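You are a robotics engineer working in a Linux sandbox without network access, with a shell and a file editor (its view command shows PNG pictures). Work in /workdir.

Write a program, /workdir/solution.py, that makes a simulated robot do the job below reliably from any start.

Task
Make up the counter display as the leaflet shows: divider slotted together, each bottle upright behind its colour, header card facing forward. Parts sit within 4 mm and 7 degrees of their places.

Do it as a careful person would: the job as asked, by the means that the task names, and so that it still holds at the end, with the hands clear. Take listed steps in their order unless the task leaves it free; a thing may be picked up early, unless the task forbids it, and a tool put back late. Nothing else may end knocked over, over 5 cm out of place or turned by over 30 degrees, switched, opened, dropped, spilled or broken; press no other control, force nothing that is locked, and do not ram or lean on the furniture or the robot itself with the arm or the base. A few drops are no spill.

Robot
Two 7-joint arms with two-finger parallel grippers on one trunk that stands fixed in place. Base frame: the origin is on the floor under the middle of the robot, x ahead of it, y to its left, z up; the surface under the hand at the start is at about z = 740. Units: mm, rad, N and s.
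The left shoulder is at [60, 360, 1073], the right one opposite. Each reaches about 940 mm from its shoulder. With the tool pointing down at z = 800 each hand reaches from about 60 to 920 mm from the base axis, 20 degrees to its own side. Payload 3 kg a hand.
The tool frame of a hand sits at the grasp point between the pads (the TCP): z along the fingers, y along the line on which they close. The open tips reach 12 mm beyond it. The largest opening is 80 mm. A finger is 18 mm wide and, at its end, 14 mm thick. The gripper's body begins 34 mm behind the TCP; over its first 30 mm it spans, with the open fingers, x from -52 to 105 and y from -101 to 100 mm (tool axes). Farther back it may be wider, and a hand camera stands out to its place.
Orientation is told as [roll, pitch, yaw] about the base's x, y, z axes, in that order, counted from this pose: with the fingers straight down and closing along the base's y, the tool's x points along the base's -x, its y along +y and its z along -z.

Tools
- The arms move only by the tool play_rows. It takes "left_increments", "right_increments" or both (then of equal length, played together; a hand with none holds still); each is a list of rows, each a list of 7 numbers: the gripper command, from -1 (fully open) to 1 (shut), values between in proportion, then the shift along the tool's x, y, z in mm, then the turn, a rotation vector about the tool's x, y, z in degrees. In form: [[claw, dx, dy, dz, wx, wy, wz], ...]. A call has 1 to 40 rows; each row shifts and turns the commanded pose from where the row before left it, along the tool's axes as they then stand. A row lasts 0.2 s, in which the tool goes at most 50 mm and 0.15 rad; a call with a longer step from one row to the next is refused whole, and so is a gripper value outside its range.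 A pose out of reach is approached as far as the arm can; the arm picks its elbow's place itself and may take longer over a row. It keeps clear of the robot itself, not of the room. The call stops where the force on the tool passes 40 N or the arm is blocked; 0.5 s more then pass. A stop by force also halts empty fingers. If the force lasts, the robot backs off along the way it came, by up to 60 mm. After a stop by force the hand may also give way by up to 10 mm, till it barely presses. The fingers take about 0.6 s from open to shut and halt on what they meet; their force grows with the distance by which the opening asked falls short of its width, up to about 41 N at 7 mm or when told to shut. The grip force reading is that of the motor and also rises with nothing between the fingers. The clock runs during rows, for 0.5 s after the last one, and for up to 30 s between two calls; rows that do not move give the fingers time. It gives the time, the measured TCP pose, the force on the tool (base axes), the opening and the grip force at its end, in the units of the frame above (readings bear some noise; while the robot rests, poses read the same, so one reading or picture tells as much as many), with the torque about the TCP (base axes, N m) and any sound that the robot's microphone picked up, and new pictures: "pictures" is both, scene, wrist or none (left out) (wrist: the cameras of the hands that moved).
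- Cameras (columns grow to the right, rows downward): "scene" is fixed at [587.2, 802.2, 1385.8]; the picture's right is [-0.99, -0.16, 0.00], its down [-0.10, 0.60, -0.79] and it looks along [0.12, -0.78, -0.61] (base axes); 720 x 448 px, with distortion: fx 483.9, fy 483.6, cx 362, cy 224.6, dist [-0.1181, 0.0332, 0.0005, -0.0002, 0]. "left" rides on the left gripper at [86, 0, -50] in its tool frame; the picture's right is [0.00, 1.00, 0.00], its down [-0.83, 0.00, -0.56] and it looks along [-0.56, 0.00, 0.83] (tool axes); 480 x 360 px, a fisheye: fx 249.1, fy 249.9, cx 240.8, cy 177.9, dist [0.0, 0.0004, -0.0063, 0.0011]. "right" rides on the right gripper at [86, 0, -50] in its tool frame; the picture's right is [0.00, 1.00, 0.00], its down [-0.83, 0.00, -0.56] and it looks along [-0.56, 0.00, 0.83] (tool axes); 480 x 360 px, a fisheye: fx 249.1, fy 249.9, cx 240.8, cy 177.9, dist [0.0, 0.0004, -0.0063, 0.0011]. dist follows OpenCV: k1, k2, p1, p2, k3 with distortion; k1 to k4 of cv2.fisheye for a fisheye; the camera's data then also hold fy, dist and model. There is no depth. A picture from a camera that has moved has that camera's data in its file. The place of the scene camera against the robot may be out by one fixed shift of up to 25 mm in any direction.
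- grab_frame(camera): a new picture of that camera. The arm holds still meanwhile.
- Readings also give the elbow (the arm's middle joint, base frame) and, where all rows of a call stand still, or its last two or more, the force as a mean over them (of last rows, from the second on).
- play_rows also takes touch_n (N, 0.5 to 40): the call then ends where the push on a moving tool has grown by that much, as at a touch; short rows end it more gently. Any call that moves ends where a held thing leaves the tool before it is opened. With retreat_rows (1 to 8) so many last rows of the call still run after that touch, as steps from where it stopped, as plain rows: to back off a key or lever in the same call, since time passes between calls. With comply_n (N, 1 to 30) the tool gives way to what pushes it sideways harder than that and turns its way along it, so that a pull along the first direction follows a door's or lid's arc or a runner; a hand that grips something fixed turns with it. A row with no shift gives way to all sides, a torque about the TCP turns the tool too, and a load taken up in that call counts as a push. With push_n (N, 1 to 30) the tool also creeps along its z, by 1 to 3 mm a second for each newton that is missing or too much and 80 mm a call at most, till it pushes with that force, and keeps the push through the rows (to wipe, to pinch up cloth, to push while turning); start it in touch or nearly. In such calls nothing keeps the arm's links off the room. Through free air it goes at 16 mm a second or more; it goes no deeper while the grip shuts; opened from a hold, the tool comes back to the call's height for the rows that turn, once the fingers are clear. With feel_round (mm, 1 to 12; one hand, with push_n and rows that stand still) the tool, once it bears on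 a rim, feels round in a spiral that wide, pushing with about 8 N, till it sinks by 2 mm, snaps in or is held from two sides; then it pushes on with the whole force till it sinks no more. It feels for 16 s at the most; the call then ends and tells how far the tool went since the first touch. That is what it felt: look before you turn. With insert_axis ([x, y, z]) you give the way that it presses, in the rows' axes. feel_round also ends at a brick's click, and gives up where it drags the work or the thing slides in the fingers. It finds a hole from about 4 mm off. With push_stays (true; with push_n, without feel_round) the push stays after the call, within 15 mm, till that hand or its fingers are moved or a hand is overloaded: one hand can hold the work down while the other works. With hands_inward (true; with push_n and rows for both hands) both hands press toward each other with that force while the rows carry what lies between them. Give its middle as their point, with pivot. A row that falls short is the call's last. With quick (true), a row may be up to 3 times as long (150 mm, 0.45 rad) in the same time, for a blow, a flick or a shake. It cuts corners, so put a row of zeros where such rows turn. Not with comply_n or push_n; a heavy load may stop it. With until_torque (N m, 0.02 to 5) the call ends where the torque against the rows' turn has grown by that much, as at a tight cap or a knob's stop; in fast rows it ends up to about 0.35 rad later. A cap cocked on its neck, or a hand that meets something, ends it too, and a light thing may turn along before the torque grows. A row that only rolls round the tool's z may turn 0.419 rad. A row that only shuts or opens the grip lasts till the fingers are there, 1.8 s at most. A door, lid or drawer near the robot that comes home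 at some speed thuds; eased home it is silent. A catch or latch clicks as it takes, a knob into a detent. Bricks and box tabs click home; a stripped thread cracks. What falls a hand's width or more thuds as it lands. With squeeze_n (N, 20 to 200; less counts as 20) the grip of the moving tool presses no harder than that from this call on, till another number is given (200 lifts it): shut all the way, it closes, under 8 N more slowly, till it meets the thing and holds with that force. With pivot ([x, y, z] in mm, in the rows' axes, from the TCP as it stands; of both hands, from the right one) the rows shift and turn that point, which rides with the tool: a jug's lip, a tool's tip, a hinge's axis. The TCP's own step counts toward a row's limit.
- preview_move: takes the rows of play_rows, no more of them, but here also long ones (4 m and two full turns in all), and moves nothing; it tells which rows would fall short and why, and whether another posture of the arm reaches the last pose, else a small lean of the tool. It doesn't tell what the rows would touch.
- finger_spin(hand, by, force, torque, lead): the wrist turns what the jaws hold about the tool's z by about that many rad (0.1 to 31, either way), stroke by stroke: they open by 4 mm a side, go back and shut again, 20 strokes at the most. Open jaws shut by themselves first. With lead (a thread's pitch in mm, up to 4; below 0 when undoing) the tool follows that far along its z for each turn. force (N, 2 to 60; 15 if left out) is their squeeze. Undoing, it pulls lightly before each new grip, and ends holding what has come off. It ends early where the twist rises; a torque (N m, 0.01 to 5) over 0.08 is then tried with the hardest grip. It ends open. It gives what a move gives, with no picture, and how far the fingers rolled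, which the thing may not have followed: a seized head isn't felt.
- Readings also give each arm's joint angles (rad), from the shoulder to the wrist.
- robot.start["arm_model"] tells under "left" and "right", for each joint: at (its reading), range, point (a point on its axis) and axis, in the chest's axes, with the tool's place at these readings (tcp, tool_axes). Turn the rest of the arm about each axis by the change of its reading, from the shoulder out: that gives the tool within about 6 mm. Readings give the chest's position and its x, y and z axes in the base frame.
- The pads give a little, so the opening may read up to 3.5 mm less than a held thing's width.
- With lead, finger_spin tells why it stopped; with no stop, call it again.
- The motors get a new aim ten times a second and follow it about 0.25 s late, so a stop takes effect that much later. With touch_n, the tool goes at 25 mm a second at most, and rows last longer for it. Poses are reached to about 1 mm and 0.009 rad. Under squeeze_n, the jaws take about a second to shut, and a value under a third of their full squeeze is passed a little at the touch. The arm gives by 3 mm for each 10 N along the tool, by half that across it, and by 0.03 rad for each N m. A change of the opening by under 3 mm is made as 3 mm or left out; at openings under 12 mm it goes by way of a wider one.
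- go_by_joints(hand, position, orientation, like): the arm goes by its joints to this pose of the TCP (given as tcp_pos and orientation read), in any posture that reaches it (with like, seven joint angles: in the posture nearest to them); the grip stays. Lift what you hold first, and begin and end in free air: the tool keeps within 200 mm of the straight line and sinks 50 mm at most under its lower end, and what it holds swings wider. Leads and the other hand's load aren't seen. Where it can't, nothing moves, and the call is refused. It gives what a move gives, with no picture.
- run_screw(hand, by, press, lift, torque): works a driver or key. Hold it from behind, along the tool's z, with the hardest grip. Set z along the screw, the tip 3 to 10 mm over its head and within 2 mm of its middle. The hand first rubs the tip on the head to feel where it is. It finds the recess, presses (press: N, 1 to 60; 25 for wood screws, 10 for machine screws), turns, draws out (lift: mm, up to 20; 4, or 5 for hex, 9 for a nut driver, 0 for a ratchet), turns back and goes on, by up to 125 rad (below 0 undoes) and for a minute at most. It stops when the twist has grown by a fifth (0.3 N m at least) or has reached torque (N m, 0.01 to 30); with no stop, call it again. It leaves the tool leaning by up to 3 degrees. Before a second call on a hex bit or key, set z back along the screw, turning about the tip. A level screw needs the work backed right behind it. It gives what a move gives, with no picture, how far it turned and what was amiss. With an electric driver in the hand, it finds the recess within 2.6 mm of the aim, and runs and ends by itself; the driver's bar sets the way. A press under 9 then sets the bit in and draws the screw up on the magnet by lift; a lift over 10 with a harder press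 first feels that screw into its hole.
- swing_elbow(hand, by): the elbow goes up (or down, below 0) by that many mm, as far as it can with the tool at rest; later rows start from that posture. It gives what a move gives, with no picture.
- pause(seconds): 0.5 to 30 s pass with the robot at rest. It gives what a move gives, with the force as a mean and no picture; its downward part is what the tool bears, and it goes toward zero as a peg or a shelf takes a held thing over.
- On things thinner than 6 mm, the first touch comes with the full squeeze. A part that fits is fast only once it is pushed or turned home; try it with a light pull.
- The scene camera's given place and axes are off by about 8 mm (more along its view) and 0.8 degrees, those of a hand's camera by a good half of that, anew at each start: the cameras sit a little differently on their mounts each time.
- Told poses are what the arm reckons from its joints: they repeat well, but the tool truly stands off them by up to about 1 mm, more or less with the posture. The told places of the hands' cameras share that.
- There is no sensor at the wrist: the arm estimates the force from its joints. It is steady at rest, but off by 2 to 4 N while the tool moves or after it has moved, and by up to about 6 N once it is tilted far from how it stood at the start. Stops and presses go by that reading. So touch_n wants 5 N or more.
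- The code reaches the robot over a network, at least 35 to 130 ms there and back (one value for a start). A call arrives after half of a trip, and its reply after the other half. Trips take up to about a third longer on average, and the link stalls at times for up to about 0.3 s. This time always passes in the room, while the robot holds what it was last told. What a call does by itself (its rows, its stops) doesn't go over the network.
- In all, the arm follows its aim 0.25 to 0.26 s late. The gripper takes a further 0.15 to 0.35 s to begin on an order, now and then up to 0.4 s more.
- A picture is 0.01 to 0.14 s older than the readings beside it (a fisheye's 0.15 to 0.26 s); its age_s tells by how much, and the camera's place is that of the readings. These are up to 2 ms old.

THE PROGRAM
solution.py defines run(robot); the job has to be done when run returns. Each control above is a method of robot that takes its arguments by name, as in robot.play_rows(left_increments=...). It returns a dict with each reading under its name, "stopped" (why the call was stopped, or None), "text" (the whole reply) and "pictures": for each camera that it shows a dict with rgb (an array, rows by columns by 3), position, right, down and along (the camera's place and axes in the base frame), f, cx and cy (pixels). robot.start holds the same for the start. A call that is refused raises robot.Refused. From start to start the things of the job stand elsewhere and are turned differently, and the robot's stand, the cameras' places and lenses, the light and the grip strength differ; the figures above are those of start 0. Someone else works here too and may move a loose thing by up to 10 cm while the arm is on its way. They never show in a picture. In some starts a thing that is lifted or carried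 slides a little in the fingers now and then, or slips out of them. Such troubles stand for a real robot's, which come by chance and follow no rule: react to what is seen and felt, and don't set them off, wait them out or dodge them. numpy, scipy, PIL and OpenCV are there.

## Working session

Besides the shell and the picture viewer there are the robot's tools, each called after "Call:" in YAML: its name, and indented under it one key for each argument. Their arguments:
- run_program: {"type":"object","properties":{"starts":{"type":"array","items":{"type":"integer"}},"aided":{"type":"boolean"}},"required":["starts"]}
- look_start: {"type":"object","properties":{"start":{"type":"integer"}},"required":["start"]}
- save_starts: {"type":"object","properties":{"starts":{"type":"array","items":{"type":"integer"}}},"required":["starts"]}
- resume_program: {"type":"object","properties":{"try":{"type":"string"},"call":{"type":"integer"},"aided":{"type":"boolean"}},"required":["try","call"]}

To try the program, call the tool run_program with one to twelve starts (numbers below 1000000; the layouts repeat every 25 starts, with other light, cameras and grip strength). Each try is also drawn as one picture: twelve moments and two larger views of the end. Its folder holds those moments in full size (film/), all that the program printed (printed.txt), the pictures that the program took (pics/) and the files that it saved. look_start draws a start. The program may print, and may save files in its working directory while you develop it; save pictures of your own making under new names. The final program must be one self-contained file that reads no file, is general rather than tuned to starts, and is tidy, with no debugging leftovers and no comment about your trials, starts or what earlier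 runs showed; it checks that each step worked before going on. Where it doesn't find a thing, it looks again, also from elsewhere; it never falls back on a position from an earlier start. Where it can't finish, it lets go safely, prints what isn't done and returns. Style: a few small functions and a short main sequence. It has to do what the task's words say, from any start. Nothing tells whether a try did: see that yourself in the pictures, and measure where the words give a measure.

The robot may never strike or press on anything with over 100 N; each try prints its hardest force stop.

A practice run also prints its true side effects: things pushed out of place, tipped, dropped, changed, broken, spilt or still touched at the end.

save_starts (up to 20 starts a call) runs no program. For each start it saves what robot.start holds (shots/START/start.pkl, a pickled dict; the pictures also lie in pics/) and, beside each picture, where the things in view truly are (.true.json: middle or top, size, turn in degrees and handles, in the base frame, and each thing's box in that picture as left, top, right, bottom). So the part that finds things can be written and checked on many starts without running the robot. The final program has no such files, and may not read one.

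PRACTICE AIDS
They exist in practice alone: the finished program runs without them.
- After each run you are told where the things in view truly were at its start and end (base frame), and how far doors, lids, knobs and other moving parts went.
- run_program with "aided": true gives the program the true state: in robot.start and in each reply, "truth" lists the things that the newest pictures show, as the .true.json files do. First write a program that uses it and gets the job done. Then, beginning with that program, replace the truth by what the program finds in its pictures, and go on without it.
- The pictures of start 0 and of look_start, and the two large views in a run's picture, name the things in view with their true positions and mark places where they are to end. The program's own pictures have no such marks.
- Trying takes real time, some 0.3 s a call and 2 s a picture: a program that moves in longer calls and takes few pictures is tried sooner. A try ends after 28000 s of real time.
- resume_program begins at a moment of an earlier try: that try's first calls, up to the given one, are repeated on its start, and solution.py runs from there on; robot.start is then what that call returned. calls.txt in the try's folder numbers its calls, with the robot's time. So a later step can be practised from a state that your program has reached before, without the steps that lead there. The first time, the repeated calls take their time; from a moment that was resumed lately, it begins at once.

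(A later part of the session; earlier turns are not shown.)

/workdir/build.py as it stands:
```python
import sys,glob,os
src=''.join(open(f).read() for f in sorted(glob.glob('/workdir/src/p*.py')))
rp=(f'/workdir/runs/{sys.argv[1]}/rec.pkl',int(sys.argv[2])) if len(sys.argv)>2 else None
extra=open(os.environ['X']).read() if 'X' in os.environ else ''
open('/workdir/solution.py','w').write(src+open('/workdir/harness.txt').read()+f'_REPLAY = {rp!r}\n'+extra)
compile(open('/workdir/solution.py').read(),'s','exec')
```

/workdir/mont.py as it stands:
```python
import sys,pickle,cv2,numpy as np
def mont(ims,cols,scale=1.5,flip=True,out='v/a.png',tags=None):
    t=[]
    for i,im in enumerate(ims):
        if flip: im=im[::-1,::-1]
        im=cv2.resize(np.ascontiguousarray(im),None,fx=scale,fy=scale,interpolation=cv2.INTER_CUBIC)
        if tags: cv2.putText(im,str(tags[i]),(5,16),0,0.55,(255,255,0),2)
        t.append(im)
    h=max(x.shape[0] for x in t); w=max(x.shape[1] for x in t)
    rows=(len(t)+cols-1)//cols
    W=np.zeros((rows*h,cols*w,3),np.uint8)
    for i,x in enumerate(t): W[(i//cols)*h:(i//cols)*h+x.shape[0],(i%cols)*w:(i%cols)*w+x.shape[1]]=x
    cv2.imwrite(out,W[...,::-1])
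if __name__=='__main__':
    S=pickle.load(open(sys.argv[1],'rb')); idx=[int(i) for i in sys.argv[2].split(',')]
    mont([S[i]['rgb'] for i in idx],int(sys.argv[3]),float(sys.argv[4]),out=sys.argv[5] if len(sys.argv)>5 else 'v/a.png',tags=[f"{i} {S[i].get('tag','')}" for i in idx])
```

```bash
cd /workdir && cat src/p6*.py
```

```text
# ---------------------------------------------------------------- finding things

def over(arm, place, height, turn=0):
    """A pose from which the arm's camera looks down on this place."""
    return arm.within_reach(pose(*place[:2, 3], height, yaw=heading(place) + turn))


def locate(view, shape, place, blockers, free=ON_TABLE):
    """Fits a yellow or brown thing that stands near this pose. Gives the pose and how well its outline matches."""
    place = search_edges(view, shape, place, {X: 14, Y: 14, YAW: 4}, blockers, by_colour=True)
    place, quality = fit(view, shape, place, free, blockers, by_colour=True)
    return fit(view, shape, place, free, blockers)[0], quality


def reach(arm, scene, hand):
    """Takes the hand to this pose, keeping what it carries low over the table."""
    if arm.load and not arm.is_near(hand):
        arm.other.park()
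        arm.go(*low_way(arm, scene, hand), hand, step=25)
    else:
        arm.travel(hand)


def look_round(arm, *holders):
    """Views that cover the arm's half of the table, and the ground close round these holders."""
    views, turn = [], next(arm.glances)
    hands = [pose(x, y * arm.outward, 1080, yaw=turn) for x, y in ((480, 330), (720, 330), (720, 100), (480, 100))]
    hands += [over(arm, facing(arm, holder.place), 1060, turn + side) for holder in holders for side in (90, -90)]
    arm.get_ready(80)
    for hand in hands:
        arm.travel(hand)
        views.append(arm.look())
    return views


def whole_table(views):
    return Plan(views, (280, -640), (1060, 660), 5)


def erase(views, things):
    for view, thing in itertools.product(views, things):
        view.erase(*thing)


def list_bottles(scene, views, yaws=()):
    """Notes the loose bottles that these views show, the clearest of each colour."""
    scene.bottles = []
    for colour, place in whole_table(views).bottles(yaws):
        is_fixture = (np.linalg.norm(scene.fixtures[:, :2] - apply(place, (0, 0, 57))[:2], axis=1) < 12).any()
        if scene.missing(colour) and not is_fixture and sum(apart(place, miss) < 25 for miss in scene.misses) < 2:
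            scene.bottles.append(Bottle(colour, place))


def survey(left, right, scene):
    """Finds the stand, the box and the bottles, and calibrates both cameras on the box."""
    views = {arm: look_round(arm) for arm in (left, right)}
    all_views = views[left] + views[right]
    for holder in (scene.stand, scene.box):
        holder.place, score = whole_table(all_views).best(holder.pattern, np.arange(-180, 180, 4))
        log(holder.name, numbers(holder.place), score)  #D
        if score < 0.5:
            raise Setback(f'the {holder.name} is not in sight')
        erase(all_views, holder.things())
    list_bottles(scene, all_views)
    first, second = (calibrate_camera(arm, scene, views[arm]) for arm in (right, left))
    if abs(heading(inverse(first) @ second)) > 90:
        raise Setback("the box's front can't be told from its back")
    list_bottles(scene, all_views)
    if len(scene.bottles) < 2:
        raise Setback('the bottles are not in sight')
    map_table(scene, all_views)
    search(left, scene, scene.stand)
    scene.box.home, scene.stand.home = scene.box.place, scene.stand.place


def map_table(scene, views):
    """Notes the fixtures, the spots where things can be put down, and where the bottles that aren't needed belong."""
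    places = np.array([place[:2, 3] for _, place in scene.things()])
    (front, right), (back, left) = places.min(0), places.max(0)
    fixtures = whole_table(views).fixtures()
    scene.fixtures = fixtures[(fixtures[:, 0] > front + 100) & (BOX_ROOM.depth(apply(inverse(scene.box.place), fixtures)) < -25)]
    scene.spots = grid(np.arange(front, back, 15), np.arange(right - 40, left + 170, 15))
    scene.homes = {bottle.colour: bottle.place for bottle in scene.bottles if bottle.colour not in COLOURS}


def sight_box(views, box, blockers):
    """Fits the box in view after view, each time from what the earlier ones have shown.

    Gives the summed quality of the sightings, the camera's mounting error, the box's pose and the misfit.
    """
    mount, misfit, sightings, qualities = np.eye(4), np.inf, {}, {}
    for view in views * 2:
        view.camera = view.told @ mount
        seen, qualities[view] = locate(view, BOX, box, blockers, range(6))
        points = view.outline(BOX, seen, blockers)[0][::4]
        sightings.pop(view, None)
        if qualities[view] > 0.8 and len(points) > 60:
            sightings[view] = view, points, view.project(apply(seen, points))
            mount, box, misfit = calibrate(list(sightings.values()), box)
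    log('sight', np.array(list(qualities.values())), len(sightings))  #D
    return sum(qualities[view] for view in sightings), mount, box, misfit


def calibrate_camera(arm, scene, far_views):
    """Looks at the box from four sides to learn how the camera sits. Gives the box's pose, the right way round."""
    box, views = scene.box, []
    blockers = scene.things(but=box)
    for turn, side, height in ((100, 35, 890), (35, -35, 1040), (-35, 35, 890), (-100, -35, 1040)):
        hand = arm.within_reach(facing(arm, box.place) @ pose(z=height - TABLE, yaw=turn * arm.outward) @ pose(y=side))
        if crowding(HAND_ROOM, hand, cloud(blockers)) > 0:
            hand[2, 3] = 940
        arm.travel(hand)
        views.append(arm.look())
    views = sorted(views, key=lambda view: -view.told[2, 3]) + far_views
    quality, mount, place, misfit = max((sight_box(views, box.place @ pose(yaw=turn), blockers) for turn in (0, 180)),
                                        key=lambda result: result[0])
    log('mount', numbers(mount), 'box', numbers(place), quality, misfit)  #D
    if quality < 4 or misfit > 1:
        raise Setback(f"the {arm.side} camera's pictures of the box don't agree")
    arm.mount, box.place = mount, place
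    for view in views:
        view.camera = view.told @ mount
    return place


def measure(arm, scene, holder, view, place):
    """Where the view shows the box or the stand near this pose, and how sure that is."""
    holder.place, before = place, holder.place
    blockers = scene.things(but=holder) + arm.carried()
    holder.place = before
    place, _ = locate(view, holder.shape, place, blockers)
    return place, agreement(view, holder.shape, place, blockers)


def search(arm, scene, holder):
    """Looks for the box or the stand from high up, all round the place where it was last seen."""
    views, (x, y, _, _, _, yaw) = [], numbers(holder.place)
    for turn in (0, 50, -50, 100, -100):
        arm.travel(over(arm, facing(arm, holder.place), 1060, turn))
        views.append(arm.look())
        views[-1].blockers += arm.carried()
        erase(views[-1:], [thing for other in (scene.box, scene.stand) if other is not holder for thing in other.things()])
        patch = Plan(views, (x - 260, y - 260), (x + 260, y + 260), 4)
        guesses = holder.place, patch.best(holder.pattern, yaw + np.arange(-45, 46, 3))[0]
        place, sureness = best(measure(arm, scene, holder, views[-1], guess) for guess in guesses)
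        log('search', holder.name, numbers(place)[[0, 1, 5]], sureness)  #D
        if sureness > 0.65:
            holder.place = place
            return
    raise Unfinished(f'the {holder.name} is not in sight')


def confirm(arm, scene, holder, hand):
    """Goes to this hand pose and measures the box or the stand from there. Gives the view."""
    for doubt in (0.55, 0):
        reach(arm, scene, hand)
        view, expected = arm.look(), holder.place
        place, sureness = measure(arm, scene, holder, view, expected)
        log('confirm', holder.name, numbers(place)[[0, 1, 5]], 'moved', numbers(inverse(expected) @ place)[[0, 1, 5]], sureness)  #D
        if sureness >= doubt and apart(place, expected) < 7:
            holder.place = place
            return view
        search(arm, scene, holder)
        if apart(holder.place, expected) > 5:
            break
    raise Setback(f'the {holder.name} is not where it was')


def find_card(arm, scene, holder, name, spot, turn, spans):
    """Measures a card in the box or the stand from above a spot in its frame. Tells whether it is there."""
    shape = CARDS[name]
    arm.get_ready(80)
    for glance in (0, 20, -20):
        hand = over(arm, holder.place @ holder.parts[name] @ spot, 1030 if shape is HEADER else 940, turn + glance)
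        view, expected = confirm(arm, scene, holder, hand), holder.place @ holder.parts[name]
        blockers = scene.things(but=name)
        place, quality = fit(view, shape, search_edges(view, shape, expected, spans, blockers), sorted({Y, *spans}), blockers)
        log('find_card', name, numbers(inverse(holder.place) @ place), quality)  #D
        if quality > 0.45:
            if abs((inverse(expected) @ place)[0, 3]) < 2.5:
                place = shifted(place, [X], -(inverse(expected) @ place)[0, 3])
            holder.parts[name] = inverse(holder.place) @ place
            return True
    return False


def find_fallen(arm, scene, name):
    """Looks for a strip that lies flat on the table. Gives it as a thing of its own, with its top toward -y."""
    shape = CARDS[name]
    corners = zip(apply(FLAT, shape.low), apply(FLAT, shape.high))
    strip = Holder(name, Blocks(*(np.transpose(pair).ravel() for pair in corners)), flat_pattern(shape))
    views = look_round(arm, scene.box, scene.stand)
    erase(views, scene.things())
    strip.place, score = whole_table(views).best(strip.pattern, np.arange(0, 180, 5))
    log('fallen', numbers(strip.place), score)  #D
    if shape is HEADER or score < 0.5:
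        raise Setback(f'the {name} was dropped and does not lie where it can be picked up')
    view = confirm(arm, scene, strip, over(arm, facing(arm, strip.place), 900))
    log('sides', [fit(view, strip.shape, strip.place @ pose(yaw=turn), ON_TABLE, scene.things())[1] for turn in (0, 180)])  #D
    strip.place = best(fit(view, strip.shape, strip.place @ pose(yaw=turn), ON_TABLE, scene.things()) for turn in (0, 180))[0]
    return strip


def read_labels(arms, scene):
    """The colours on the box's front, from its -x end."""
    patches = [grid(x + np.arange(-12, 13, 3), [-51.5], np.arange(33, 42, 2)) for x in COLUMNS]
    hues = [np.empty((0, 2))] * len(patches)
    for turn in (0, 35, -35, 60, -60):
        hand = scene.box.place @ pose(y=-50, yaw=90 + turn) @ pose(-60, 0, 200)
        arm = min(arms, key=lambda arm: arm.strain(hand))
        view = confirm(arm, scene, scene.box, arm.within_reach(hand))
        for index, patch in enumerate(patches):
            points = apply(scene.box.place, patch)
            points = points[view.sees(points, scene.things())]
            if len(points):
                hues[index] = np.r_[hues[index], hue_of(sample(view.smooth, view.project(points)[None])[0])]
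        if min(map(len, hues)) > 15:
            seen = [np.median(each, axis=0) for each in hues]
            log('labels', np.array(seen).ravel() * 100)  #D
            return min(itertools.permutations(COLOURS),
                       key=lambda order: np.square(np.subtract(seen, [HUES[colour] for colour in order])).sum())
    raise Unfinished("the colours on the box can't be read")


def find_bottles(arm, scene):
    """Looks over the table anew for the loose bottles, standing or lying."""
    views = look_round(arm, scene.box)
    erase(views, scene.box.things() + scene.stand.things())
    list_bottles(scene, views, range(0, 360, 15))


def measure_bottle(view, colour, place, blockers, span):
    """Where the view shows a bottle near this pose, and how well it matches (0 if the colour is another)."""
    spans = {X: span, Y: span} if is_upright(place) else {Y: span, Z: span, ROLL: span * 0.7}
    for share in (1, 0.3):
        place = search_edges(view, BOTTLE, place, {axis: share * limit for axis, limit in spans.items()}, blockers)
    place, quality = fit(view, BOTTLE, place, list(spans), blockers)
    log('  bottle', colour, place[:2, 3], quality, view.share(colour, apply(place, ring(10, 88))))  #D
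    return place, quality * (view.share(colour, apply(place, ring(10, 88))) > 0.6)


def find_bottle(arm, scene, bottle, hand):
    """Measures a loose bottle from this hand pose."""
    arm.travel(hand)
    view, guesses = arm.look(), [bottle.place]
    if not is_upright(bottle.place):
        guesses.append(bottle.middle() @ pose(roll=180) @ pose(z=-57))
    place, quality = best(measure_bottle(view, bottle.colour, guess, scene.things(but=bottle), 14) for guess in guesses)
    if quality < 0.42:
        scene.misses.append(bottle.place)
        find_bottles(arm, scene)
        raise Setback(f'a {bottle.colour} bottle is not where it was')
    bottle.place = place


def is_filled(arm, scene, cell):
    """Whether a bottle of the right colour is seen to stand in this cell."""
    box = scene.box
    arm.open(48)
    for height in (45, 100):
        view = confirm(arm, scene, box, box.place @ box.parts[cell] @ GRIPS[BOTTLE] @ pose(z=height))
        expected = box.place @ box.parts[cell]
        place, quality = measure_bottle(view, scene.labels[cell[1]], expected, scene.things(but=cell), 4)
        if quality > 0.35 and apart(place, expected) < 5:
            return True
    return False
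```

```bash
cd /workdir && cat src/p7*.py | head -270
```

```text
# ---------------------------------------------------------------- handling

def close_on(arm, hand, thickness):
    """Comes down along the fingers onto this pose and grips something that thick."""
    start, gap = arm.aim, 40 * (1 - arm.claw)
    arm.go(hand @ pose(z=(inverse(hand) @ start)[2, 3]), step=15)
    if arm.move(hand, step=10, touch_n=8):
        arm.open(0)
        if max(thickness - 4, 1) < arm.gap < thickness + 1.5:
            return
        arm.open(gap)
    arm.go(start, step=15)
    raise Setback('a grip missed')


def let_go(arm, gap, clearance):
    arm.open(gap)
    arm.load = None
    arm.go(arm.aim @ pose(z=clearance), step=12)


def touch_down(arm, scene, near, keep_from=()):
    """Lowers the load onto the free spot nearest to one place and well away from others. Gives its pose there."""
    place = free_place(arm, scene, near, keep_from)
    log('set down', numbers(arm.holding(place)))  #D
    reach(arm, scene, pose(z=40 if arm.load in CARDS.values() else 14) @ arm.holding(place))
    arm.move(pose(z=-6) @ arm.holding(place), step=4, touch_n=5)
    return place


def set_down(arm, scene, near, keep_from=()):
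    place = touch_down(arm, scene, near, keep_from)
    let_go(arm, arm.gap + 21, 45)
    return place


# ---------------------------------------------------------------- the box and the stand

def grip_holder(arm, scene, holder, grip, thickness):
    """Grips what is at this pose in the frame of the box or the stand, after a last look from just above it."""
    arm.open(thickness + 19)
    confirm(arm, scene, holder, holder.place @ grip @ pose(z=35))
    close_on(arm, holder.place @ grip, thickness)


def slide(arm, scene, holder, goal, grip, thickness):
    """Slides the box or the stand over the table."""
    confirm(arm, scene, holder, over(arm, holder.place, 945, heading(grip)))
    grip_holder(arm, scene, holder, grip, thickness)
    arm.move(*(between(holder.place, goal)[1:] @ grip), step=14)
    place = arm.pose @ inverse(grip)
    holder.place, holder.shifted = pose(*place[:2, 3], TABLE, yaw=heading(place)), True
    let_go(arm, thickness + 19, 35)
    confirm(arm, scene, holder, over(arm, holder.place, 945, heading(grip)))


def place_box(left, right, scene):
    """Slides the box to where both arms can work in it, after taking bottles out of its way."""
    stand = scene.stand
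    on_stand = [(STAND, pose()), (HEADER, HEADER_ASIDE), *((CARDS[name], local) for name, local in stand.parts.items())]
    stand_things = [(shape, base @ local) for shape, local in on_stand for base in (stand.place, plan_stand(stand, left))]
    for cleared in range(4):
        remaining, place, drag = plan_box(scene, left, right, np.r_[cloud(scene.loose() + stand_things), scene.fixtures])
        if remaining < 6 or cleared == 3 or right.load:
            break
        bottle = min(scene.bottles, key=lambda each: apart(each.place, place))
        move_bottle(right, scene, bottle, bottle.place, keep_from=[place])
    if drag:
        slide(drag[0], scene, scene.box, place, drag[1], 3)
    scene.box.settled = scene.box.place


def keep_box_in_reach(left, right, scene):
    if apart(scene.box.place, scene.box.settled) > 15:
        place_box(left, right, scene)


def pull_stand(arm, scene):
    """Draws the stand toward the arm, if the header is out of reach."""
    goal = plan_stand(scene.stand, arm)
    if apart(goal, scene.stand.place) > 10:
        slide(arm, scene, scene.stand, goal, pose(0, SLOTS[0], 48), 3)


def stand_back(arm, scene):
    """Slides the empty stand back to where it stood."""
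    if scene.stand.shifted and apart(scene.stand.place, scene.stand.home) > 25:
        slide(arm, scene, scene.stand, scene.stand.home, pose(0, SLOTS[0], 26), 19)


# ---------------------------------------------------------------- the cards

def take_card(arm, scene, name):
    stand, shape = scene.stand, CARDS[name]
    if not find_card(arm, scene, stand, name, pose(-20 if shape is HEADER else 10, -15), 45, {X: 8, ROLL: 3}):
        del stand.parts[name]
        raise Setback(f'the {name} is not in its slot')
    grip_holder(arm, scene, stand, stand.parts[name] @ GRIPS[shape], 3)
    x, _, z, _, pitch, _ = numbers(inverse(arm.pose) @ stand.place @ stand.parts[name])
    arm.load, arm.in_hand = shape, pose(x, 0, z, pitch=pitch)


def header_aside(arm, scene):
    """Slides the header along its slot, out of the way of the hand that takes the strips."""
    stand = scene.stand
    if 'header' not in stand.parts:
        raise Unfinished('the header is not in its slot')
    take_card(arm, scene, 'header')
    lifted, aside = pose(0, SLOTS[4], 15), HEADER_ASIDE @ pose(z=1, roll=-1)
    way = lifted @ pose(stand.parts['header'][0, 3]), lifted @ pose(-80), aside
    arm.move(*(arm.holding(stand.place @ local) for local in way), step=8)
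    released, expected = arm.pose @ arm.in_hand, stand.place
    let_go(arm, 22, 35)
    stand.parts['header'] = HEADER_ASIDE @ pose(roll=-2)
    search(arm, scene, stand)
    if apart(stand.place, expected) > 5:
        stand.parts['header'], stand.shifted = inverse(stand.place) @ released, True
        raise Setback('the stand moved along with the header')


def pinch_flat(arm, scene, strip):
    """Takes a strip that lies flat by its long edges, with a light grip."""
    shape = CARDS[strip.name]
    turns = [pose(yaw=turn) for turn in (0, 180)]
    grips = np.array([turn @ pose(x, 0, 12) for turn in turns for x in ((-21, -28) if shape is SHORT else (22, -22))])
    troubles = trouble(arm, strip.place @ grips, scene.obstacles(), 60)
    log('pinch', troubles)  #D
    if troubles.min() > 12:
        raise Unfinished(f'the {strip.name} was dropped where the hand has no room')
    grip = grips[troubles.argmin()]
    arm.open(76)
    confirm(arm, scene, strip, strip.place @ grip @ pose(z=70))
    arm.go(strip.place @ grip @ pose(z=8), step=15)
    arm.move(strip.place @ grip @ pose(z=-5), step=1, touch_n=5)
    arm.go(arm.aim @ pose(z=0.5))
    arm.open(0, squeeze_n=20)
    if not 54 < arm.gap < 60:
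        let_go(arm, 76, 60)
        raise Setback('a grip missed')
    arm.load, arm.in_hand = shape, inverse(grip) @ FLAT @ pose(yaw=heading(grip))


def turn_upright(arm, scene):
    """Has the other hand take the flat strip by its end and turn it upright, and takes it back from above."""
    helper, shape = arm.other, arm.load
    end = pose(shape.half_length - 4, 0, 12, pitch=90) @ pose(yaw=180)
    meeting = pose(520, 60 * arm.outward, 1010, yaw=-90 * arm.outward)
    reach(arm, scene, meeting)
    hand, in_hand = arm.pose @ arm.in_hand @ end, inverse(GRIPS[shape] @ pose(z=12))
    helper.open(24)
    helper.go(hand @ pose(z=200), hand @ pose(z=45))
    try:
        close_on(helper, hand, 3)
        helper.load, helper.in_hand = shape, inverse(end)
        let_go(arm, 80, 130)
        helper.go(helper.holding(meeting @ in_hand), step=20)
        arm.open(22, squeeze_n=200)
        close_on(arm, meeting, 3)
        arm.load, arm.in_hand = shape, in_hand
    finally:
        let_go(helper, 24, 45)
        helper.go(helper.aim @ pose(z=180))
        helper.park()


def card_in_hand(arm, view):
    """Measures how the held card sits between the fingers; a short strip also by its lower corner against the table."""
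    place = search_edges(view, arm.load, arm.pose @ arm.in_hand, {Y: 3, YAW: 1.5})
    place, quality = fit(view, arm.load, place, (Y, YAW))
    if arm.load is SHORT:
        offsets = np.arange(-9, 9, 0.1)
        warmth = sample(view.warmth, view.project(apply(place, grid(offsets - SHORT.half_length, [0], [0])))[None])[0]
        rise = warmth[10:] - warmth[:-10]
        log('corner', offsets[5 + rise.argmax()], rise.max(), warmth[0], warmth[-1])  #D
        if warmth[0] < -0.1 and rise.max() > 0.25:
            place = place @ pose(offsets[5 + rise.argmax()])
    log('card_in_hand', numbers(inverse(arm.pose) @ place), quality)  #D
    arm.in_hand = inverse(arm.pose) @ place


def has_slid(arm, scene):
    """Has the other hand's camera measure, over open table, how the held card sits between the fingers."""
    helper, shape, (hand, eye) = arm.other, arm.load, side_view(arm, scene)
    helper.park()
    way = low_way(arm, scene, at_height(hand, TABLE) @ pose(yaw=heading(arm.aim) - heading(hand)))
    arm.go(*way)
    arm.go(*low_way(arm, scene, hand))
    helper.swing(eye)
    view = helper.look()
    helper.park()
    view.blockers += [(hand_in_view(arm.gap), arm.pose), *scene.things()]
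    held = arm.pose @ arm.in_hand
    fits = [fit(view, shape, search_edges(view, shape, arm.pose @ pose(pitch=pitch) @ arm.in_hand, {X: 24, Z: 24, PITCH: 4}),
                (X, Z, PITCH)) for pitch in range(-90, 91, 6)]
    place, quality = best(fits)
    stays = fit(view, shape, search_edges(view, shape, held, {X: 4, Z: 4, PITCH: 2}), (X, Z, PITCH))
    log('from side', numbers(inverse(held) @ place)[[0, 2, 4]], quality, 'near', numbers(inverse(held) @ stays[0])[[0, 2, 4]], stays[1])  #D
    if stays[1] > quality - 0.08:
        place = stays[0]
    if quality < 0.4 or np.abs(apply(place, shape.points) - apply(held, shape.points)).max() < 6:
        return False
    arm.in_hand = inverse(arm.pose) @ place
    return True


def grip_afresh(arm, scene):
    """Stands a card that has slid on the table, between barely open fingers, and takes it in the proper way again."""
    pitch, shape = np.degrees(np.arctan2(arm.in_hand[0, 2], arm.in_hand[2, 2])), arm.load
    arm.in_hand = pose(pitch=np.clip(pitch, -55, 55) - pitch) @ arm.in_hand
    place = touch_down(arm, scene, arm.pose @ arm.in_hand)
    arm.open(8)
    arm.move(place @ GRIPS[shape], step=4, touch_n=8)
    arm.in_hand = inverse(arm.aim) @ place
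    arm.open(0)


# Ways into the box as (x, y, z, pitch) of a card's leading lower corner, counted from where it ends. That corner dips
# in first and finds its wall. A short strip straddles the long one beside its notch until it is in, so that this
# can't fall. The header finds the box's raised back.
WAYS_IN = {LONG: [(-5, 0, 54, 4), (-5, 0, 39, 4), (5.5, 0, 39, 4), (5.3, 0, 39, 0), (4.5, 0, 33, 0), (4, 0, 3, 0)],
           SHORT: [(0, 9, 61, 4), (0, 9, 50, 4), (-2.5, 9, 48, 4), (-2.5, 9, 43, 4), (3.5, 9, 43, 4), (3.3, 9, 43, 0),
                   (2.3, 9, 35, 0), (2, 0, 35, 0), (2, 0, 3, 0)],
           HEADER: [(-4.5, -2.5, 64, 2), (-4.5, -2.5, 49, 2), (-4.5, 3.5, 49, 2), (-4.5, 3, 42, 2), (3.5, 2.5, 42, 2),
                    (3, 2.5, 42, 0), (1.5, 1, 35, 0), (1, 0.5, 3, 0)]}

# Where a card is held, counted from its place, for the camera to have a good view of it and of the box.
CARD_LOOKOUTS = {LONG: pose(-55, 0, 95), SHORT: pose(-40, 0, 90), HEADER: pose(0, 35, 95)}


def aim_card(arm, scene, local):
    """Measures the box, the held card and, for a short strip, the long one in one picture. Gives the card's goal."""
    box = scene.box
    view = confirm(arm, scene, box, arm.within_reach(arm.holding(box.place @ local @ CARD_LOOKOUTS[arm.load])))
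    card_in_hand(arm, view)
    if arm.load is not SHORT:
        return box.place @ local
    expected, blockers = box.place @ PLACES['long strip'], scene.things(but='long strip') + arm.carried()
    place, quality = fit(view, LONG, search_edges(view, LONG, expected, {Y: 3}, blockers), ON_TABLE, blockers)
    log('long', numbers(inverse(expected) @ place), quality)  #D
    if quality < 0.4:
        raise Setback("the long strip doesn't stand")
    seen = inverse(box.place) @ place @ inverse(PLACES['long strip']) @ local
    return box.place @ pose(*(seen - local)[:2, 3].clip(-1.5, 1.5)) @ local


def lower_card(arm, place):
    """Lowers the held card into the box. Tells whether it came down to the floor."""
    end = np.sign(GRIPS[arm.load][0, 3])
    corner = pose(end * arm.load.half_length)
    way = [arm.holding(place @ corner @ pose(end * x, y, z, pitch=end * pitch) @ inverse(corner))
           for x, y, z, pitch in WAYS_IN[arm.load]]
    arm.go(at_height(way[0], arm.aim[2, 3]), pose(z=15) @ way[0], step=15)
    snap(arm)  #D
    if arm.move(*way, step=4, touch_n=11 if arm.load is HEADER else 7):
        arm.move(pose(z=-9) @ way[-1], step=1.5, touch_n=5)
    log('seated', numbers(inverse(place) @ arm.pose @ arm.in_hand))  #D
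    return (inverse(place) @ arm.pose @ arm.in_hand)[2, 3] < 9


def across_strip(arm):
    """How the brightness changes across the long strip's top between the fingers, in steps of 0.1 mm."""
    view, offsets = arm.look(), np.arange(-80, 81) / 10
    pixels = view.project(apply(arm.pose @ arm.in_hand, grid(np.arange(-24, 40, 2), offsets, [58])))
    return np.gradient(sample(view.smooth, pixels.reshape(-1, len(offsets), 2)).mean((0, 2)))


def stand_free(arm):
    """Lets the long strip come to rest between barely open fingers, until it is seen to stay upright."""
    upright = across_strip(arm)
    for _ in range(4):
```

```bash
cd /workdir && cat src/p7*.py | tail -n +271
```

```text
        arm.open(0)
        arm.open(4)
        arm.robot.pause(seconds=2)
        arm.open(8)
        shifts = [np.correlate(across_strip(arm), upright, 'same').argmax() - len(upright) // 2 for _ in range(3)]
        log('tilt', shifts)  #D
        if np.abs(shifts).max() < 12 and np.ptp(shifts) < 6:
            return


def easiest(arm, scene, shape, places):
    """Of these poses in the box, the one at which the hand has the most reach and room."""
    obstacles = np.r_[cloud(scene.stand.things() + scene.loose()), scene.fixtures]
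    troubles = trouble(arm, scene.box.place @ entries(shape, places), obstacles, 120).max(1)
    return places[(troubles + np.arange(len(places)) / 100).argmin()]


def insert_card(arm, scene, name):
    """Lowers the held card into its place. Where it is blocked, looks again and tries a little aside."""
    box, shape = scene.box, CARDS[name]
    local = easiest(arm, scene, shape, card_places(name))
    for x, y in ((0, 0), (0, 0), (2.5, 1), (-2.5, 1), (0, -1)):
        for _ in range(4):
            if not has_slid(arm, scene):
                break
            grip_afresh(arm, scene)
        place = aim_card(arm, scene, local) @ pose(x, y * (shape is HEADER))
        box.parts[name] = local
        if lower_card(arm, place):
            if shape is LONG:
                stand_free(arm)
            return let_go(arm, 16, 35)
        del box.parts[name]
        arm.go(pose(z=TABLE + 85 - (arm.pose @ arm.in_hand)[2, 3]) @ arm.aim, step=4)
    raise Unfinished(f"the {name} doesn't go in")


def put_card(arm, scene, name):
    """Takes a card from the stand, or from where it has fallen, lowers it into the box and checks that it is there."""
    box = scene.box
    if not box.parts:
        keep_box_in_reach(arm, arm.other, scene)
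    if name in scene.stand.parts:
        take_card(arm, scene, name)
        del scene.stand.parts[name]
    elif not arm.load and name not in box.parts:
        pinch_flat(arm, scene, find_fallen(arm, scene, name))
    if arm.load and arm.in_hand[2, 2] < 0.5:
        turn_upright(arm, scene)
    if arm.load:
        insert_card(arm, scene, name)
    turn = 45 if arm.twist(box.place @ box.parts[name]) < 0 else -45
    spot = inverse(box.parts[name]) @ pose(yaw=heading(box.parts[name]))
    if not find_card(arm, scene, box, name, spot, turn, {X: 3, Y: 4, YAW: 2}):
        del box.parts[name]
        raise Setback(f"the {name} isn't in its place")


# ---------------------------------------------------------------- the bottles

def grip_bottle(arm, scene, bottle):
    """Grips a loose bottle, after a last look from just above it."""
    arm.get_ready(48)
    find_bottle(arm, scene, bottle, over(arm, facing(arm, bottle.middle()), 930, 30 * (len(scene.misses) % 2)))
    hand, drawback = bottle_grip(arm, bottle.place, scene.obstacles(but=bottle))
    log('bottle grip', numbers(hand), drawback)  #D
    if drawback > 16:
        raise Unfinished(f'a {bottle.colour} bottle is out of reach or leaves the hand no room')
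    expected = bottle.place
    thickness = 28.8 if (inverse(expected) @ hand)[2, 3] > 80 else 40
    arm.open(thickness + 19.2)
    find_bottle(arm, scene, bottle, hand @ pose(z=45))
    if apart(bottle.place, expected) > 8:
        raise Setback('a bottle is not where it was')
    close_on(arm, bottle.place @ inverse(expected) @ hand, thickness)
    if is_upright(expected):
        expected = pose(*expected[:3, 3], yaw=heading(hand))
    arm.load, arm.in_hand = BOTTLE, inverse(hand) @ expected
    scene.bottles.remove(bottle)
    scene.handled.add(bottle.colour)


def move_bottle(arm, scene, bottle, near, keep_from):
    grip_bottle(arm, scene, bottle)
    bottle.place = set_down(arm, scene, near, keep_from)
    scene.bottles.append(bottle)


def stand_up(arm, scene, bottle):
    """Stands up a bottle that lies, after moving the neighbours that leave the hand no room."""
    for other in sorted(scene.bottles, key=lambda each: apart(each.middle(), bottle.middle()))[1:5]:
        if bottle_grip(arm, bottle.place, scene.obstacles(but=bottle))[1] < 3:
            break
        if is_upright(other.place) and apart(other.middle(), bottle.middle()) < 170:
            move_bottle(arm, scene, other, other.place, keep_from=[bottle.middle(), scene.box.place])
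    for _ in range(2):
        if not is_upright(bottle.place):
            move_bottle(arm, scene, bottle, bottle.middle(), keep_from=[scene.box.place])


def nearest_bottle(scene, colour):
    """The distance from the box of the nearest loose bottle of this colour, and that bottle."""
    return min(((apart(each.place, scene.box.place), each) for each in scene.bottles if each.colour == colour),
               key=lambda pair: pair[0], default=(np.inf, None))


def take_bottle(arm, scene, colour):
    """Takes a loose bottle of this colour so that it hangs straight below the hand. Any that have fallen are stood up."""
    if any(scene.missing(each) for each in COLOURS):
        find_bottles(arm, scene)
    for bottle in [each for each in scene.bottles if not is_upright(each.place)]:
        stand_up(arm, scene, bottle)
    _, bottle = nearest_bottle(scene, colour)
    if bottle is None:
        raise Setback(f'no {colour} bottle is in sight')
    grip_bottle(arm, scene, bottle)
    if not is_upright(arm.in_hand):
        bottle.place = set_down(arm, scene, bottle.place, keep_from=[scene.box.place])
        scene.bottles.append(bottle)
        grip_bottle(arm, scene, bottle)


def hangs_straight(arm, view):
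    """Measures how the held bottle sits between the fingers. Tells whether it still hangs straight."""
    held = arm.pose @ arm.in_hand
    guesses = (search_edges(view, BOTTLE, arm.pose @ pose(pitch=pitch) @ arm.in_hand, {X: 5, Y: 3, Z: 10})
               for pitch in range(-16, 17, 4))
    place, q = best(fit(view, BOTTLE, guess, (X, Y, Z, ROLL, PITCH)) for guess in guesses)
    log('bottle free', numbers(inverse(held) @ place), q)  #D
    is_straight = abs(numbers(inverse(held) @ place)[PITCH]) < 7
    if is_straight:
        place, q = fit(view, BOTTLE, search_edges(view, BOTTLE, held, {X: 3, Y: 2}), (X, Y))
    log('bottle_in_hand', numbers(inverse(arm.pose) @ place), q)  #D
    arm.in_hand = inverse(arm.pose) @ place
    return is_straight


def insert_bottle(arm, scene, cell):
    """Lowers the held bottle into its cell. If it has slid or is blocked, it is stood on the table to be gripped afresh."""
    box = scene.box
    local = easiest(arm, scene, BOTTLE, cell_places(*cell))
    views = (confirm(arm, scene, box, arm.holding(box.place @ local @ pose(z=z))) for z in (130, 70))
    arm.rise(TABLE + GRIPS[BOTTLE][2, 3] + 15)
    if hangs_straight(arm, arm.look()) and all(hangs_straight(arm, view) for view in views):
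        place, box.parts[cell] = box.place @ local, local
        if arm.move(*(arm.holding(place @ pose(z=z)) for z in (63, 4)), step=5, touch_n=7):
            arm.move(arm.holding(place @ pose(z=-5)), step=2, touch_n=5)
        log('seated', numbers(inverse(place) @ arm.pose @ arm.in_hand))  #D
        if (inverse(place) @ arm.pose @ arm.in_hand)[2, 3] < 12:
            return let_go(arm, 40, 45)
        del box.parts[cell]
        arm.rise(TABLE + 235, step=10)
    scene.bottles.append(Bottle(scene.labels[cell[1]], set_down(arm, scene, arm.pose, keep_from=[box.place])))
    raise Setback("a bottle doesn't go in")


def put_bottle(arm, scene, cell):
    """Stands a bottle of the colour that the label asks for in this cell, and checks that it is there."""
    box = scene.box
    if len(box.parts) < len(CARDS):
        keep_box_in_reach(arm.other, arm, scene)
    if cell not in box.parts:
        if not arm.load:
            take_bottle(arm, scene, scene.labels[cell[1]])
        insert_bottle(arm, scene, cell)
    if not is_filled(arm, scene, cell):
        del box.parts[cell]
        raise Setback("a bottle isn't in its cell")


def fill_row(arm, scene, row):
    """Fills a row, each time with the bottle that has the shortest way."""
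    find_bottles(arm, scene)
    while cells := [(row, column) for column in range(len(COLUMNS)) if (row, column) not in scene.box.parts]:
        persist(put_bottle, arm, scene, min(cells, key=lambda cell: nearest_bottle(scene, scene.labels[cell[1]])[0]))


def bottles_back(arm, scene):
    """Puts back a bottle that isn't needed, if it had to be moved."""
    for bottle in list(scene.bottles):
        home = scene.homes.get(bottle.colour, bottle.place)
        if bottle.colour in scene.handled and apart(bottle.place, home) > 25:
            move_bottle(arm, scene, bottle, home, keep_from=[])


# ---------------------------------------------------------------- the job

def persist(step, *arguments):
    """Does a step, anew after each setback."""
    for _ in range(6):
        try:
            return step(*arguments)
        except Setback as setback:
            reason = setback
            log('SETBACK', setback)  #D
    raise Unfinished(reason)


def make_up_display(left, right, scene):
    persist(survey, left, right, scene)
    persist(place_box, left, right, scene)
    persist(pull_stand, left, scene)
    scene.labels = persist(read_labels, (left, right), scene)
    log(scene.labels)  #D
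    persist(header_aside, left, scene)
    for name in ('long strip', 'short strip 1', 'short strip 2', 'short strip 3'):
        persist(put_card, left, scene, name)
    for row in range(len(ROWS)):
        fill_row(right, scene, row)
    persist(put_card, left, scene, 'header')


def clear_away(arm, scene):
    if arm.load:
        set_down(arm, scene, arm.pose, keep_from=[scene.box.place])
    arm.park()


def attempt(robot, step, *arguments):
    """Does a step, and says what kept it from its end."""
    try:
        step(*arguments)
    except (Unfinished, Setback, robot.Refused) as reason:
        print(f'Stopped: {reason}.')
        log('STOPPED', reason)  #D


def report(scene):
    cards = [f'the {name}' for name in CARDS if name not in scene.box.parts]
    bottles = len(ROWS) * len(COLUMNS) - sum(part not in CARDS for part in scene.box.parts)
    left_out = cards + [f'{bottles} of the bottles'] * (bottles > 0)
    print(f'Not in the display: {", ".join(left_out)}.' if left_out else 'The display is made up.')


def run(robot):
    left, right, scene = Arm(robot, 'left'), Arm(robot, 'right'), Scene()
    left.other, right.other = right, left
    attempt(robot, make_up_display, left, right, scene)
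    for arm in sorted((left, right), key=lambda arm: arm.load is None):
        attempt(robot, clear_away, arm, scene)
    attempt(robot, persist, stand_back, left, scene)
    attempt(robot, persist, bottles_back, right, scene)
    for arm in (left, right):
        attempt(robot, arm.park)
    report(scene)
```

```bash
cd /workdir && python build.py && cat lg rp.py && ls runs | tail -12 && for r in runs/031*; do echo == $r; grep -e 'from side' -e card_in_hand -e corner -e STOPPED -e SETBACK $r/log.txt | cut -c1-110; done
```

```text
#!/bin/bash
# lg run from to [all]
f=$(ls -d /workdir/runs/$1* | head -1)/log.txt
awk -v a=${2:-0} -v b=${3:-9999} '$1+0>=a && $1+0<=b' $f | if [ -n "$4" ]; then cat; else grep -v -e '^[0-9]*   [lr] .* $' -e 'snap$' -e 'changed by as much'; fi | sed -e 's/stopped in row \([0-9]*\) ([a-z ]*): the force on the tool changed.*/TOUCH \1/' | cut -c1-${W:-170}
"""offline replay helpers"""
import sys,glob,pickle,types,numpy as np,cv2
from mont import mont
def module(src=None):
    src=src or ''.join(open(f).read() for f in sorted(glob.glob('/workdir/'+__import__('os').environ.get('SRC','src')+'/p*.py')))+open('/workdir/harness.txt').read()+'_REPLAY=None\n'
    m=types.ModuleType('sol'); exec(compile(src,'sol','exec'),m.__dict__); return m
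M=module()
globals().update({k:v for k,v in M.__dict__.items() if not k.startswith('__')})
def rundir(r): return sorted(glob.glob(f'/workdir/runs/{r}*'))[0]
_c={}
def rec(r):
    if r not in _c: _c.clear(); _c[r]=pickle.load(open(rundir(r)+'/rec.pkl','rb'))
    return _c[r]
def mounts(r):
    out=[]
    for l in open(rundir(r)+'/log.txt'):
        if ' mount [' in l: out.append(pose(*map(float,l.split('[')[1].split(']')[0].split())))
    return dict(zip(('right','left'),out))
def hand(r,n,side):
    for c in rec(r)['calls'][:n][::-1]:
        if side+'_tcp_pos' in c[2]: return pose(*c[2][side+'_tcp_pos'],*np.degrees(c[2][side+'_orientation'])),c[2][side+'_finger_gap']
def view(r,n):
    """view of call n (1-based, a grab_frame)"""
    c=rec(r)['calls'][n-1]; assert c[0]=='grab_frame',c[0]
    side=c[1]['camera']; H,g=hand(r,n,side)
    v=View(M._unpack(c[2])['pictures'][side],mounts(r).get(side,np.eye(4)),[(hand_in_view(g),H)]); v.hand=H; v.gap=g; v.truth=c[2].get('truth'); v.side=side; v.n=n
    return v
def frames(r,a=0,b=9999): return [i+1 for i,c in enumerate(rec(r)['calls']) if c[0]=='grab_frame' and a<=i+1<=b]
def overlay(v,items,scale=3,crop=True,blockers=(),pad=15,draw=True):
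    im=cv2.resize(v.rgb.astype(np.uint8),None,fx=scale,fy=scale,interpolation=cv2.INTER_CUBIC); al=[]
    for k,(sh,pl) in enumerate(items):
        p,_=v.outline(sh,pl,blockers)
        if not len(p): continue
        uv=(v.project(apply(pl,p))+0.5)*scale-0.5; al.append(uv)
        if draw:
          for u in uv: cv2.circle(im,(int(u[0]*16),int(u[1]*16)),16,[(255,0,0),(0,255,255),(255,0,255)][k%3],-1,cv2.LINE_AA,4)
    if crop and al:
        al=np.concatenate(al); a=np.maximum(al.min(0)-pad*scale,0).astype(int); b=(al.max(0)+pad*scale).astype(int); im=im[a[1]:b[1],a[0]:b[0]]
    return im
def show(r,ns,cols=3,scale=1,crop=None):
    ims=[view(r,n).rgb.astype(np.uint8) for n in ns]
    if crop: ims=[im[crop[1]:crop[3],crop[0]:crop[2]] for im in ims]
    mont(ims,cols,scale,True,'/workdir/v/a.png',ns)
def truth(r,n,key):
    return [(t['name'],t['centre'],t['yaw'],t['tilt']) for t in rec(r)['calls'][n-1][2].get('truth') or [] if key in t['name']]
if __name__=='__main__':
    a=sys.argv; ns=[int(x) for x in a[2].split(',')] if '-' not in a[2] else frames(a[1],*map(int,a[2].split('-')))
    show(a[1],ns,int(a[3]) if len(a)>3 else 3,float(a[4]) if len(a)>4 else 1,list(map(int,a[5].split(','))) if len(a)>5 else None)
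def state(r,n):
    """(left,right,scene) of the run's own program after n calls, recast into the current code's classes"""
    src=open(rundir(r)+'/solution.py').read(); m=module(src); old=rec(r); got={}
    f=m.make_up_display
    def g(l,rr,sc): got['s']=l,rr,sc; f(l,rr,sc)
    m.make_up_display=g; m._REC=m._Recorder(None,old,n)
    try: m._run(m._REC)
    except m._End: pass
    l,rr,o=got['s']; sc=Scene()
    for a,b in((sc.box,o.box),(sc.stand,o.stand)): a.place,a.home,a.settled,a.parts=b.place,b.home,b.settled,b.parts
    sc.bottles=[Bottle(b.colour,b.place) for b in o.bottles]; sc.labels,sc.spots,sc.fixtures=o.labels,o.spots,o.fixtures
    return sc
027_start3
027_start7
027_start9
028_start7
029_start7
030_start9
031_start21
031_start3
031_start7
031_start9
032_start3
033_start3
== runs/031_start21
128 from side [-0.4 -1.9 -1.0] 0.72 near [-1.7 -1.8 1.7] 0.70
131 card_in_hand [-55.9 -0.1 -32.1 -0.0 -0.1 0.1] 0.96
174 from side [5.2 -5.3 -9.7] 0.89 near [3.9 -4.8 -2.0] 0.63
185 from side [-1.4 2.1 1.2] 0.99 near [-1.5 1.9 1.3] 0.97
188 corner -1.60 0.76 -0.46 0.67
188 card_in_hand [-22.7 -0.7 -32.0 -0.1 0.0 0.2] 0.58
220 from side [0.0 1.2 1.5] 0.90 near [0.0 1.2 1.4] 0.90
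227 SETBACK the box is not where it was
233 from side [42.9 -22.9 -53.5] 0.70 near [-1.7 -3.6 -1.5] 0.37
235 STOPPED the left arm is held up
237 STOPPED the left arm is held up
== runs/031_start3
77 SETBACK the box is not where it was
142 from side [-1.0 0.1 -0.4] 0.85 near [-1.0 0.1 -0.4] 0.85
145 card_in_hand [-56.1 -0.8 -31.7 0.0 0.0 0.1] 0.66
188 from side [-15.2 44.9 89.3] 0.97 near [-0.6 1.8 0.0] 0.94
191 corner -1.00 0.76 -0.65 0.53
191 card_in_hand [-21.9 0.2 -32.8 -0.0 0.0 -0.5] 0.70
201 from side [-2.6 2.0 3.8] 0.85 near [-2.6 2.0 3.7] 0.86
204 corner -0.80 0.73 -0.64 0.51
204 card_in_hand [-22.7 0.0 -32.8 -0.0 0.0 -0.1] 0.53
214 from side [-1.7 1.6 3.5] 0.90 near [-1.6 1.6 3.4] 0.91
217 corner 0.60 0.71 -0.65 0.53
217 card_in_hand [-22.1 0.3 -32.8 0.0 0.0 0.5] 0.47
227 from side [-3.2 2.6 4.4] 0.88 near [-3.1 2.6 4.3] 0.88
230 corner -0.00 0.67 -0.65 0.54
230 card_in_hand [-22.1 0.0 -32.8 0.0 0.0 0.5] 0.50
240 from side [-2.9 2.4 4.6] 0.92 near [-2.8 2.4 4.5] 0.91
243 corner -0.90 0.69 -0.65 0.56
243 card_in_hand [-23.0 0.1 -32.8 0.0 0.0 0.4] 0.49
243 SETBACK the long strip doesn't stand
249 from side [-1.7 3.6 4.7] 0.94 near [-1.7 3.6 4.5] 0.94
260 from side [0.1 -0.6 -0.2] 0.94 near [0.1 -0.6 -0.2] 0.93
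263 corner 0.20 0.74 -0.65 0.58
263 card_in_hand [-20.8 0.2 -32.0 0.0 -0.0 -0.1] 0.79
263 SETBACK the long strip doesn't stand
269 from side [-0.4 1.4 0.9] 0.89 near [-0.5 1.6 1.2] 0.88
272 corner 0.20 0.73 -0.66 0.58
272 card_in_hand [-20.6 0.4 -32.0 0.0 -0.0 -0.2] 0.85
272 SETBACK the long strip doesn't stand
278 from side [-0.8 0.8 1.0] 0.97 near [-0.8 0.8 1.1] 0.96
281 corner -0.10 0.76 -0.65 0.59
281 card_in_hand [-20.7 0.4 -32.0 0.0 -0.0 -0.2] 0.86
281 SETBACK the long strip doesn't stand
287 from side [0.5 0.5 0.2] 0.97 near [0.6 0.6 -0.1] 0.96
290 corner -0.00 0.73 -0.66 0.58
290 card_in_hand [-20.7 0.1 -32.0 0.0 -0.0 -0.1] 0.80
290 SETBACK the long strip doesn't stand
296 from side [-0.4 0.5 -0.1] 0.94 near [-0.4 0.5 -0.1] 0.94
299 corner 0.10 0.75 -0.66 0.58
299 card_in_hand [-20.6 0.5 -32.0 0.0 -0.0 -0.1] 0.83
299 SETBACK the long strip doesn't stand
299 STOPPED the long strip doesn't stand
== runs/031_start7
128 from side [-0.7 -0.4 -0.3] 0.79 near [-0.7 -0.4 -0.3] 0.79
131 card_in_hand [-56.0 -0.5 -32.9 -0.0 -0.2 0.2] 0.66
174 from side [-0.3 -0.5 -0.4] 0.90 near [-0.4 -0.5 -0.3] 0.85
177 corner -1.10 0.80 -0.51 0.55
177 card_in_hand [-21.8 0.7 -32.4 0.0 0.0 0.4] 0.76
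209 from side [-0.8 1.8 1.2] 0.92 near [-0.3 1.5 0.1] 0.81
212 corner -1.30 0.79 -0.55 0.53
212 card_in_hand [-22.2 0.3 -32.5 -0.0 0.1 -0.1] 0.65
244 from side [-1.4 0.6 1.3] 0.88 near [-1.4 0.7 1.4] 0.87
247 corner -1.70 0.83 -0.59 0.54
247 card_in_hand [-23.5 0.8 -32.6 -0.0 0.2 -0.1] 0.62
257 from side [0.3 0.3 -0.3] 0.92 near [0.3 0.3 -0.3] 0.91
260 corner 0.20 0.82 -0.59 0.56
260 card_in_hand [-23.3 0.7 -32.6 -0.0 0.2 -0.0] 0.94
565 from side [-1.6 0.4 -0.0] 0.93 near [-1.6 0.4 0.0] 0.93
568 card_in_hand [39.8 -0.5 -143.4 -0.0 0.0 -0.8] 0.84
== runs/031_start9
94 SETBACK the box is not where it was
180 from side [-0.6 -1.1 0.2] 0.86 near [-0.6 -1.1 0.2] 0.87
183 card_in_hand [-56.0 -1.7 -32.3 -0.0 -0.2 0.0] 0.79
193 from side [-4.4 11.3 9.0] 0.82 near [0.5 0.4 1.1] 0.31
204 from side [0.5 0.8 -0.6] 0.82 near [0.5 0.8 -0.6] 0.82
207 card_in_hand [-55.7 -1.5 -32.0 -0.1 -0.1 -0.0] 0.85
217 from side [43.6 -42.5 -25.0] 0.72 near [3.7 0.2 -1.9] 0.34
219 STOPPED the left arm is held up
239 SETBACK a grip missed
252 SETBACK a grip missed
265 SETBACK a grip missed
278 SETBACK a grip missed
291 SETBACK a grip missed
304 SETBACK a grip missed
304 STOPPED a grip missed
```

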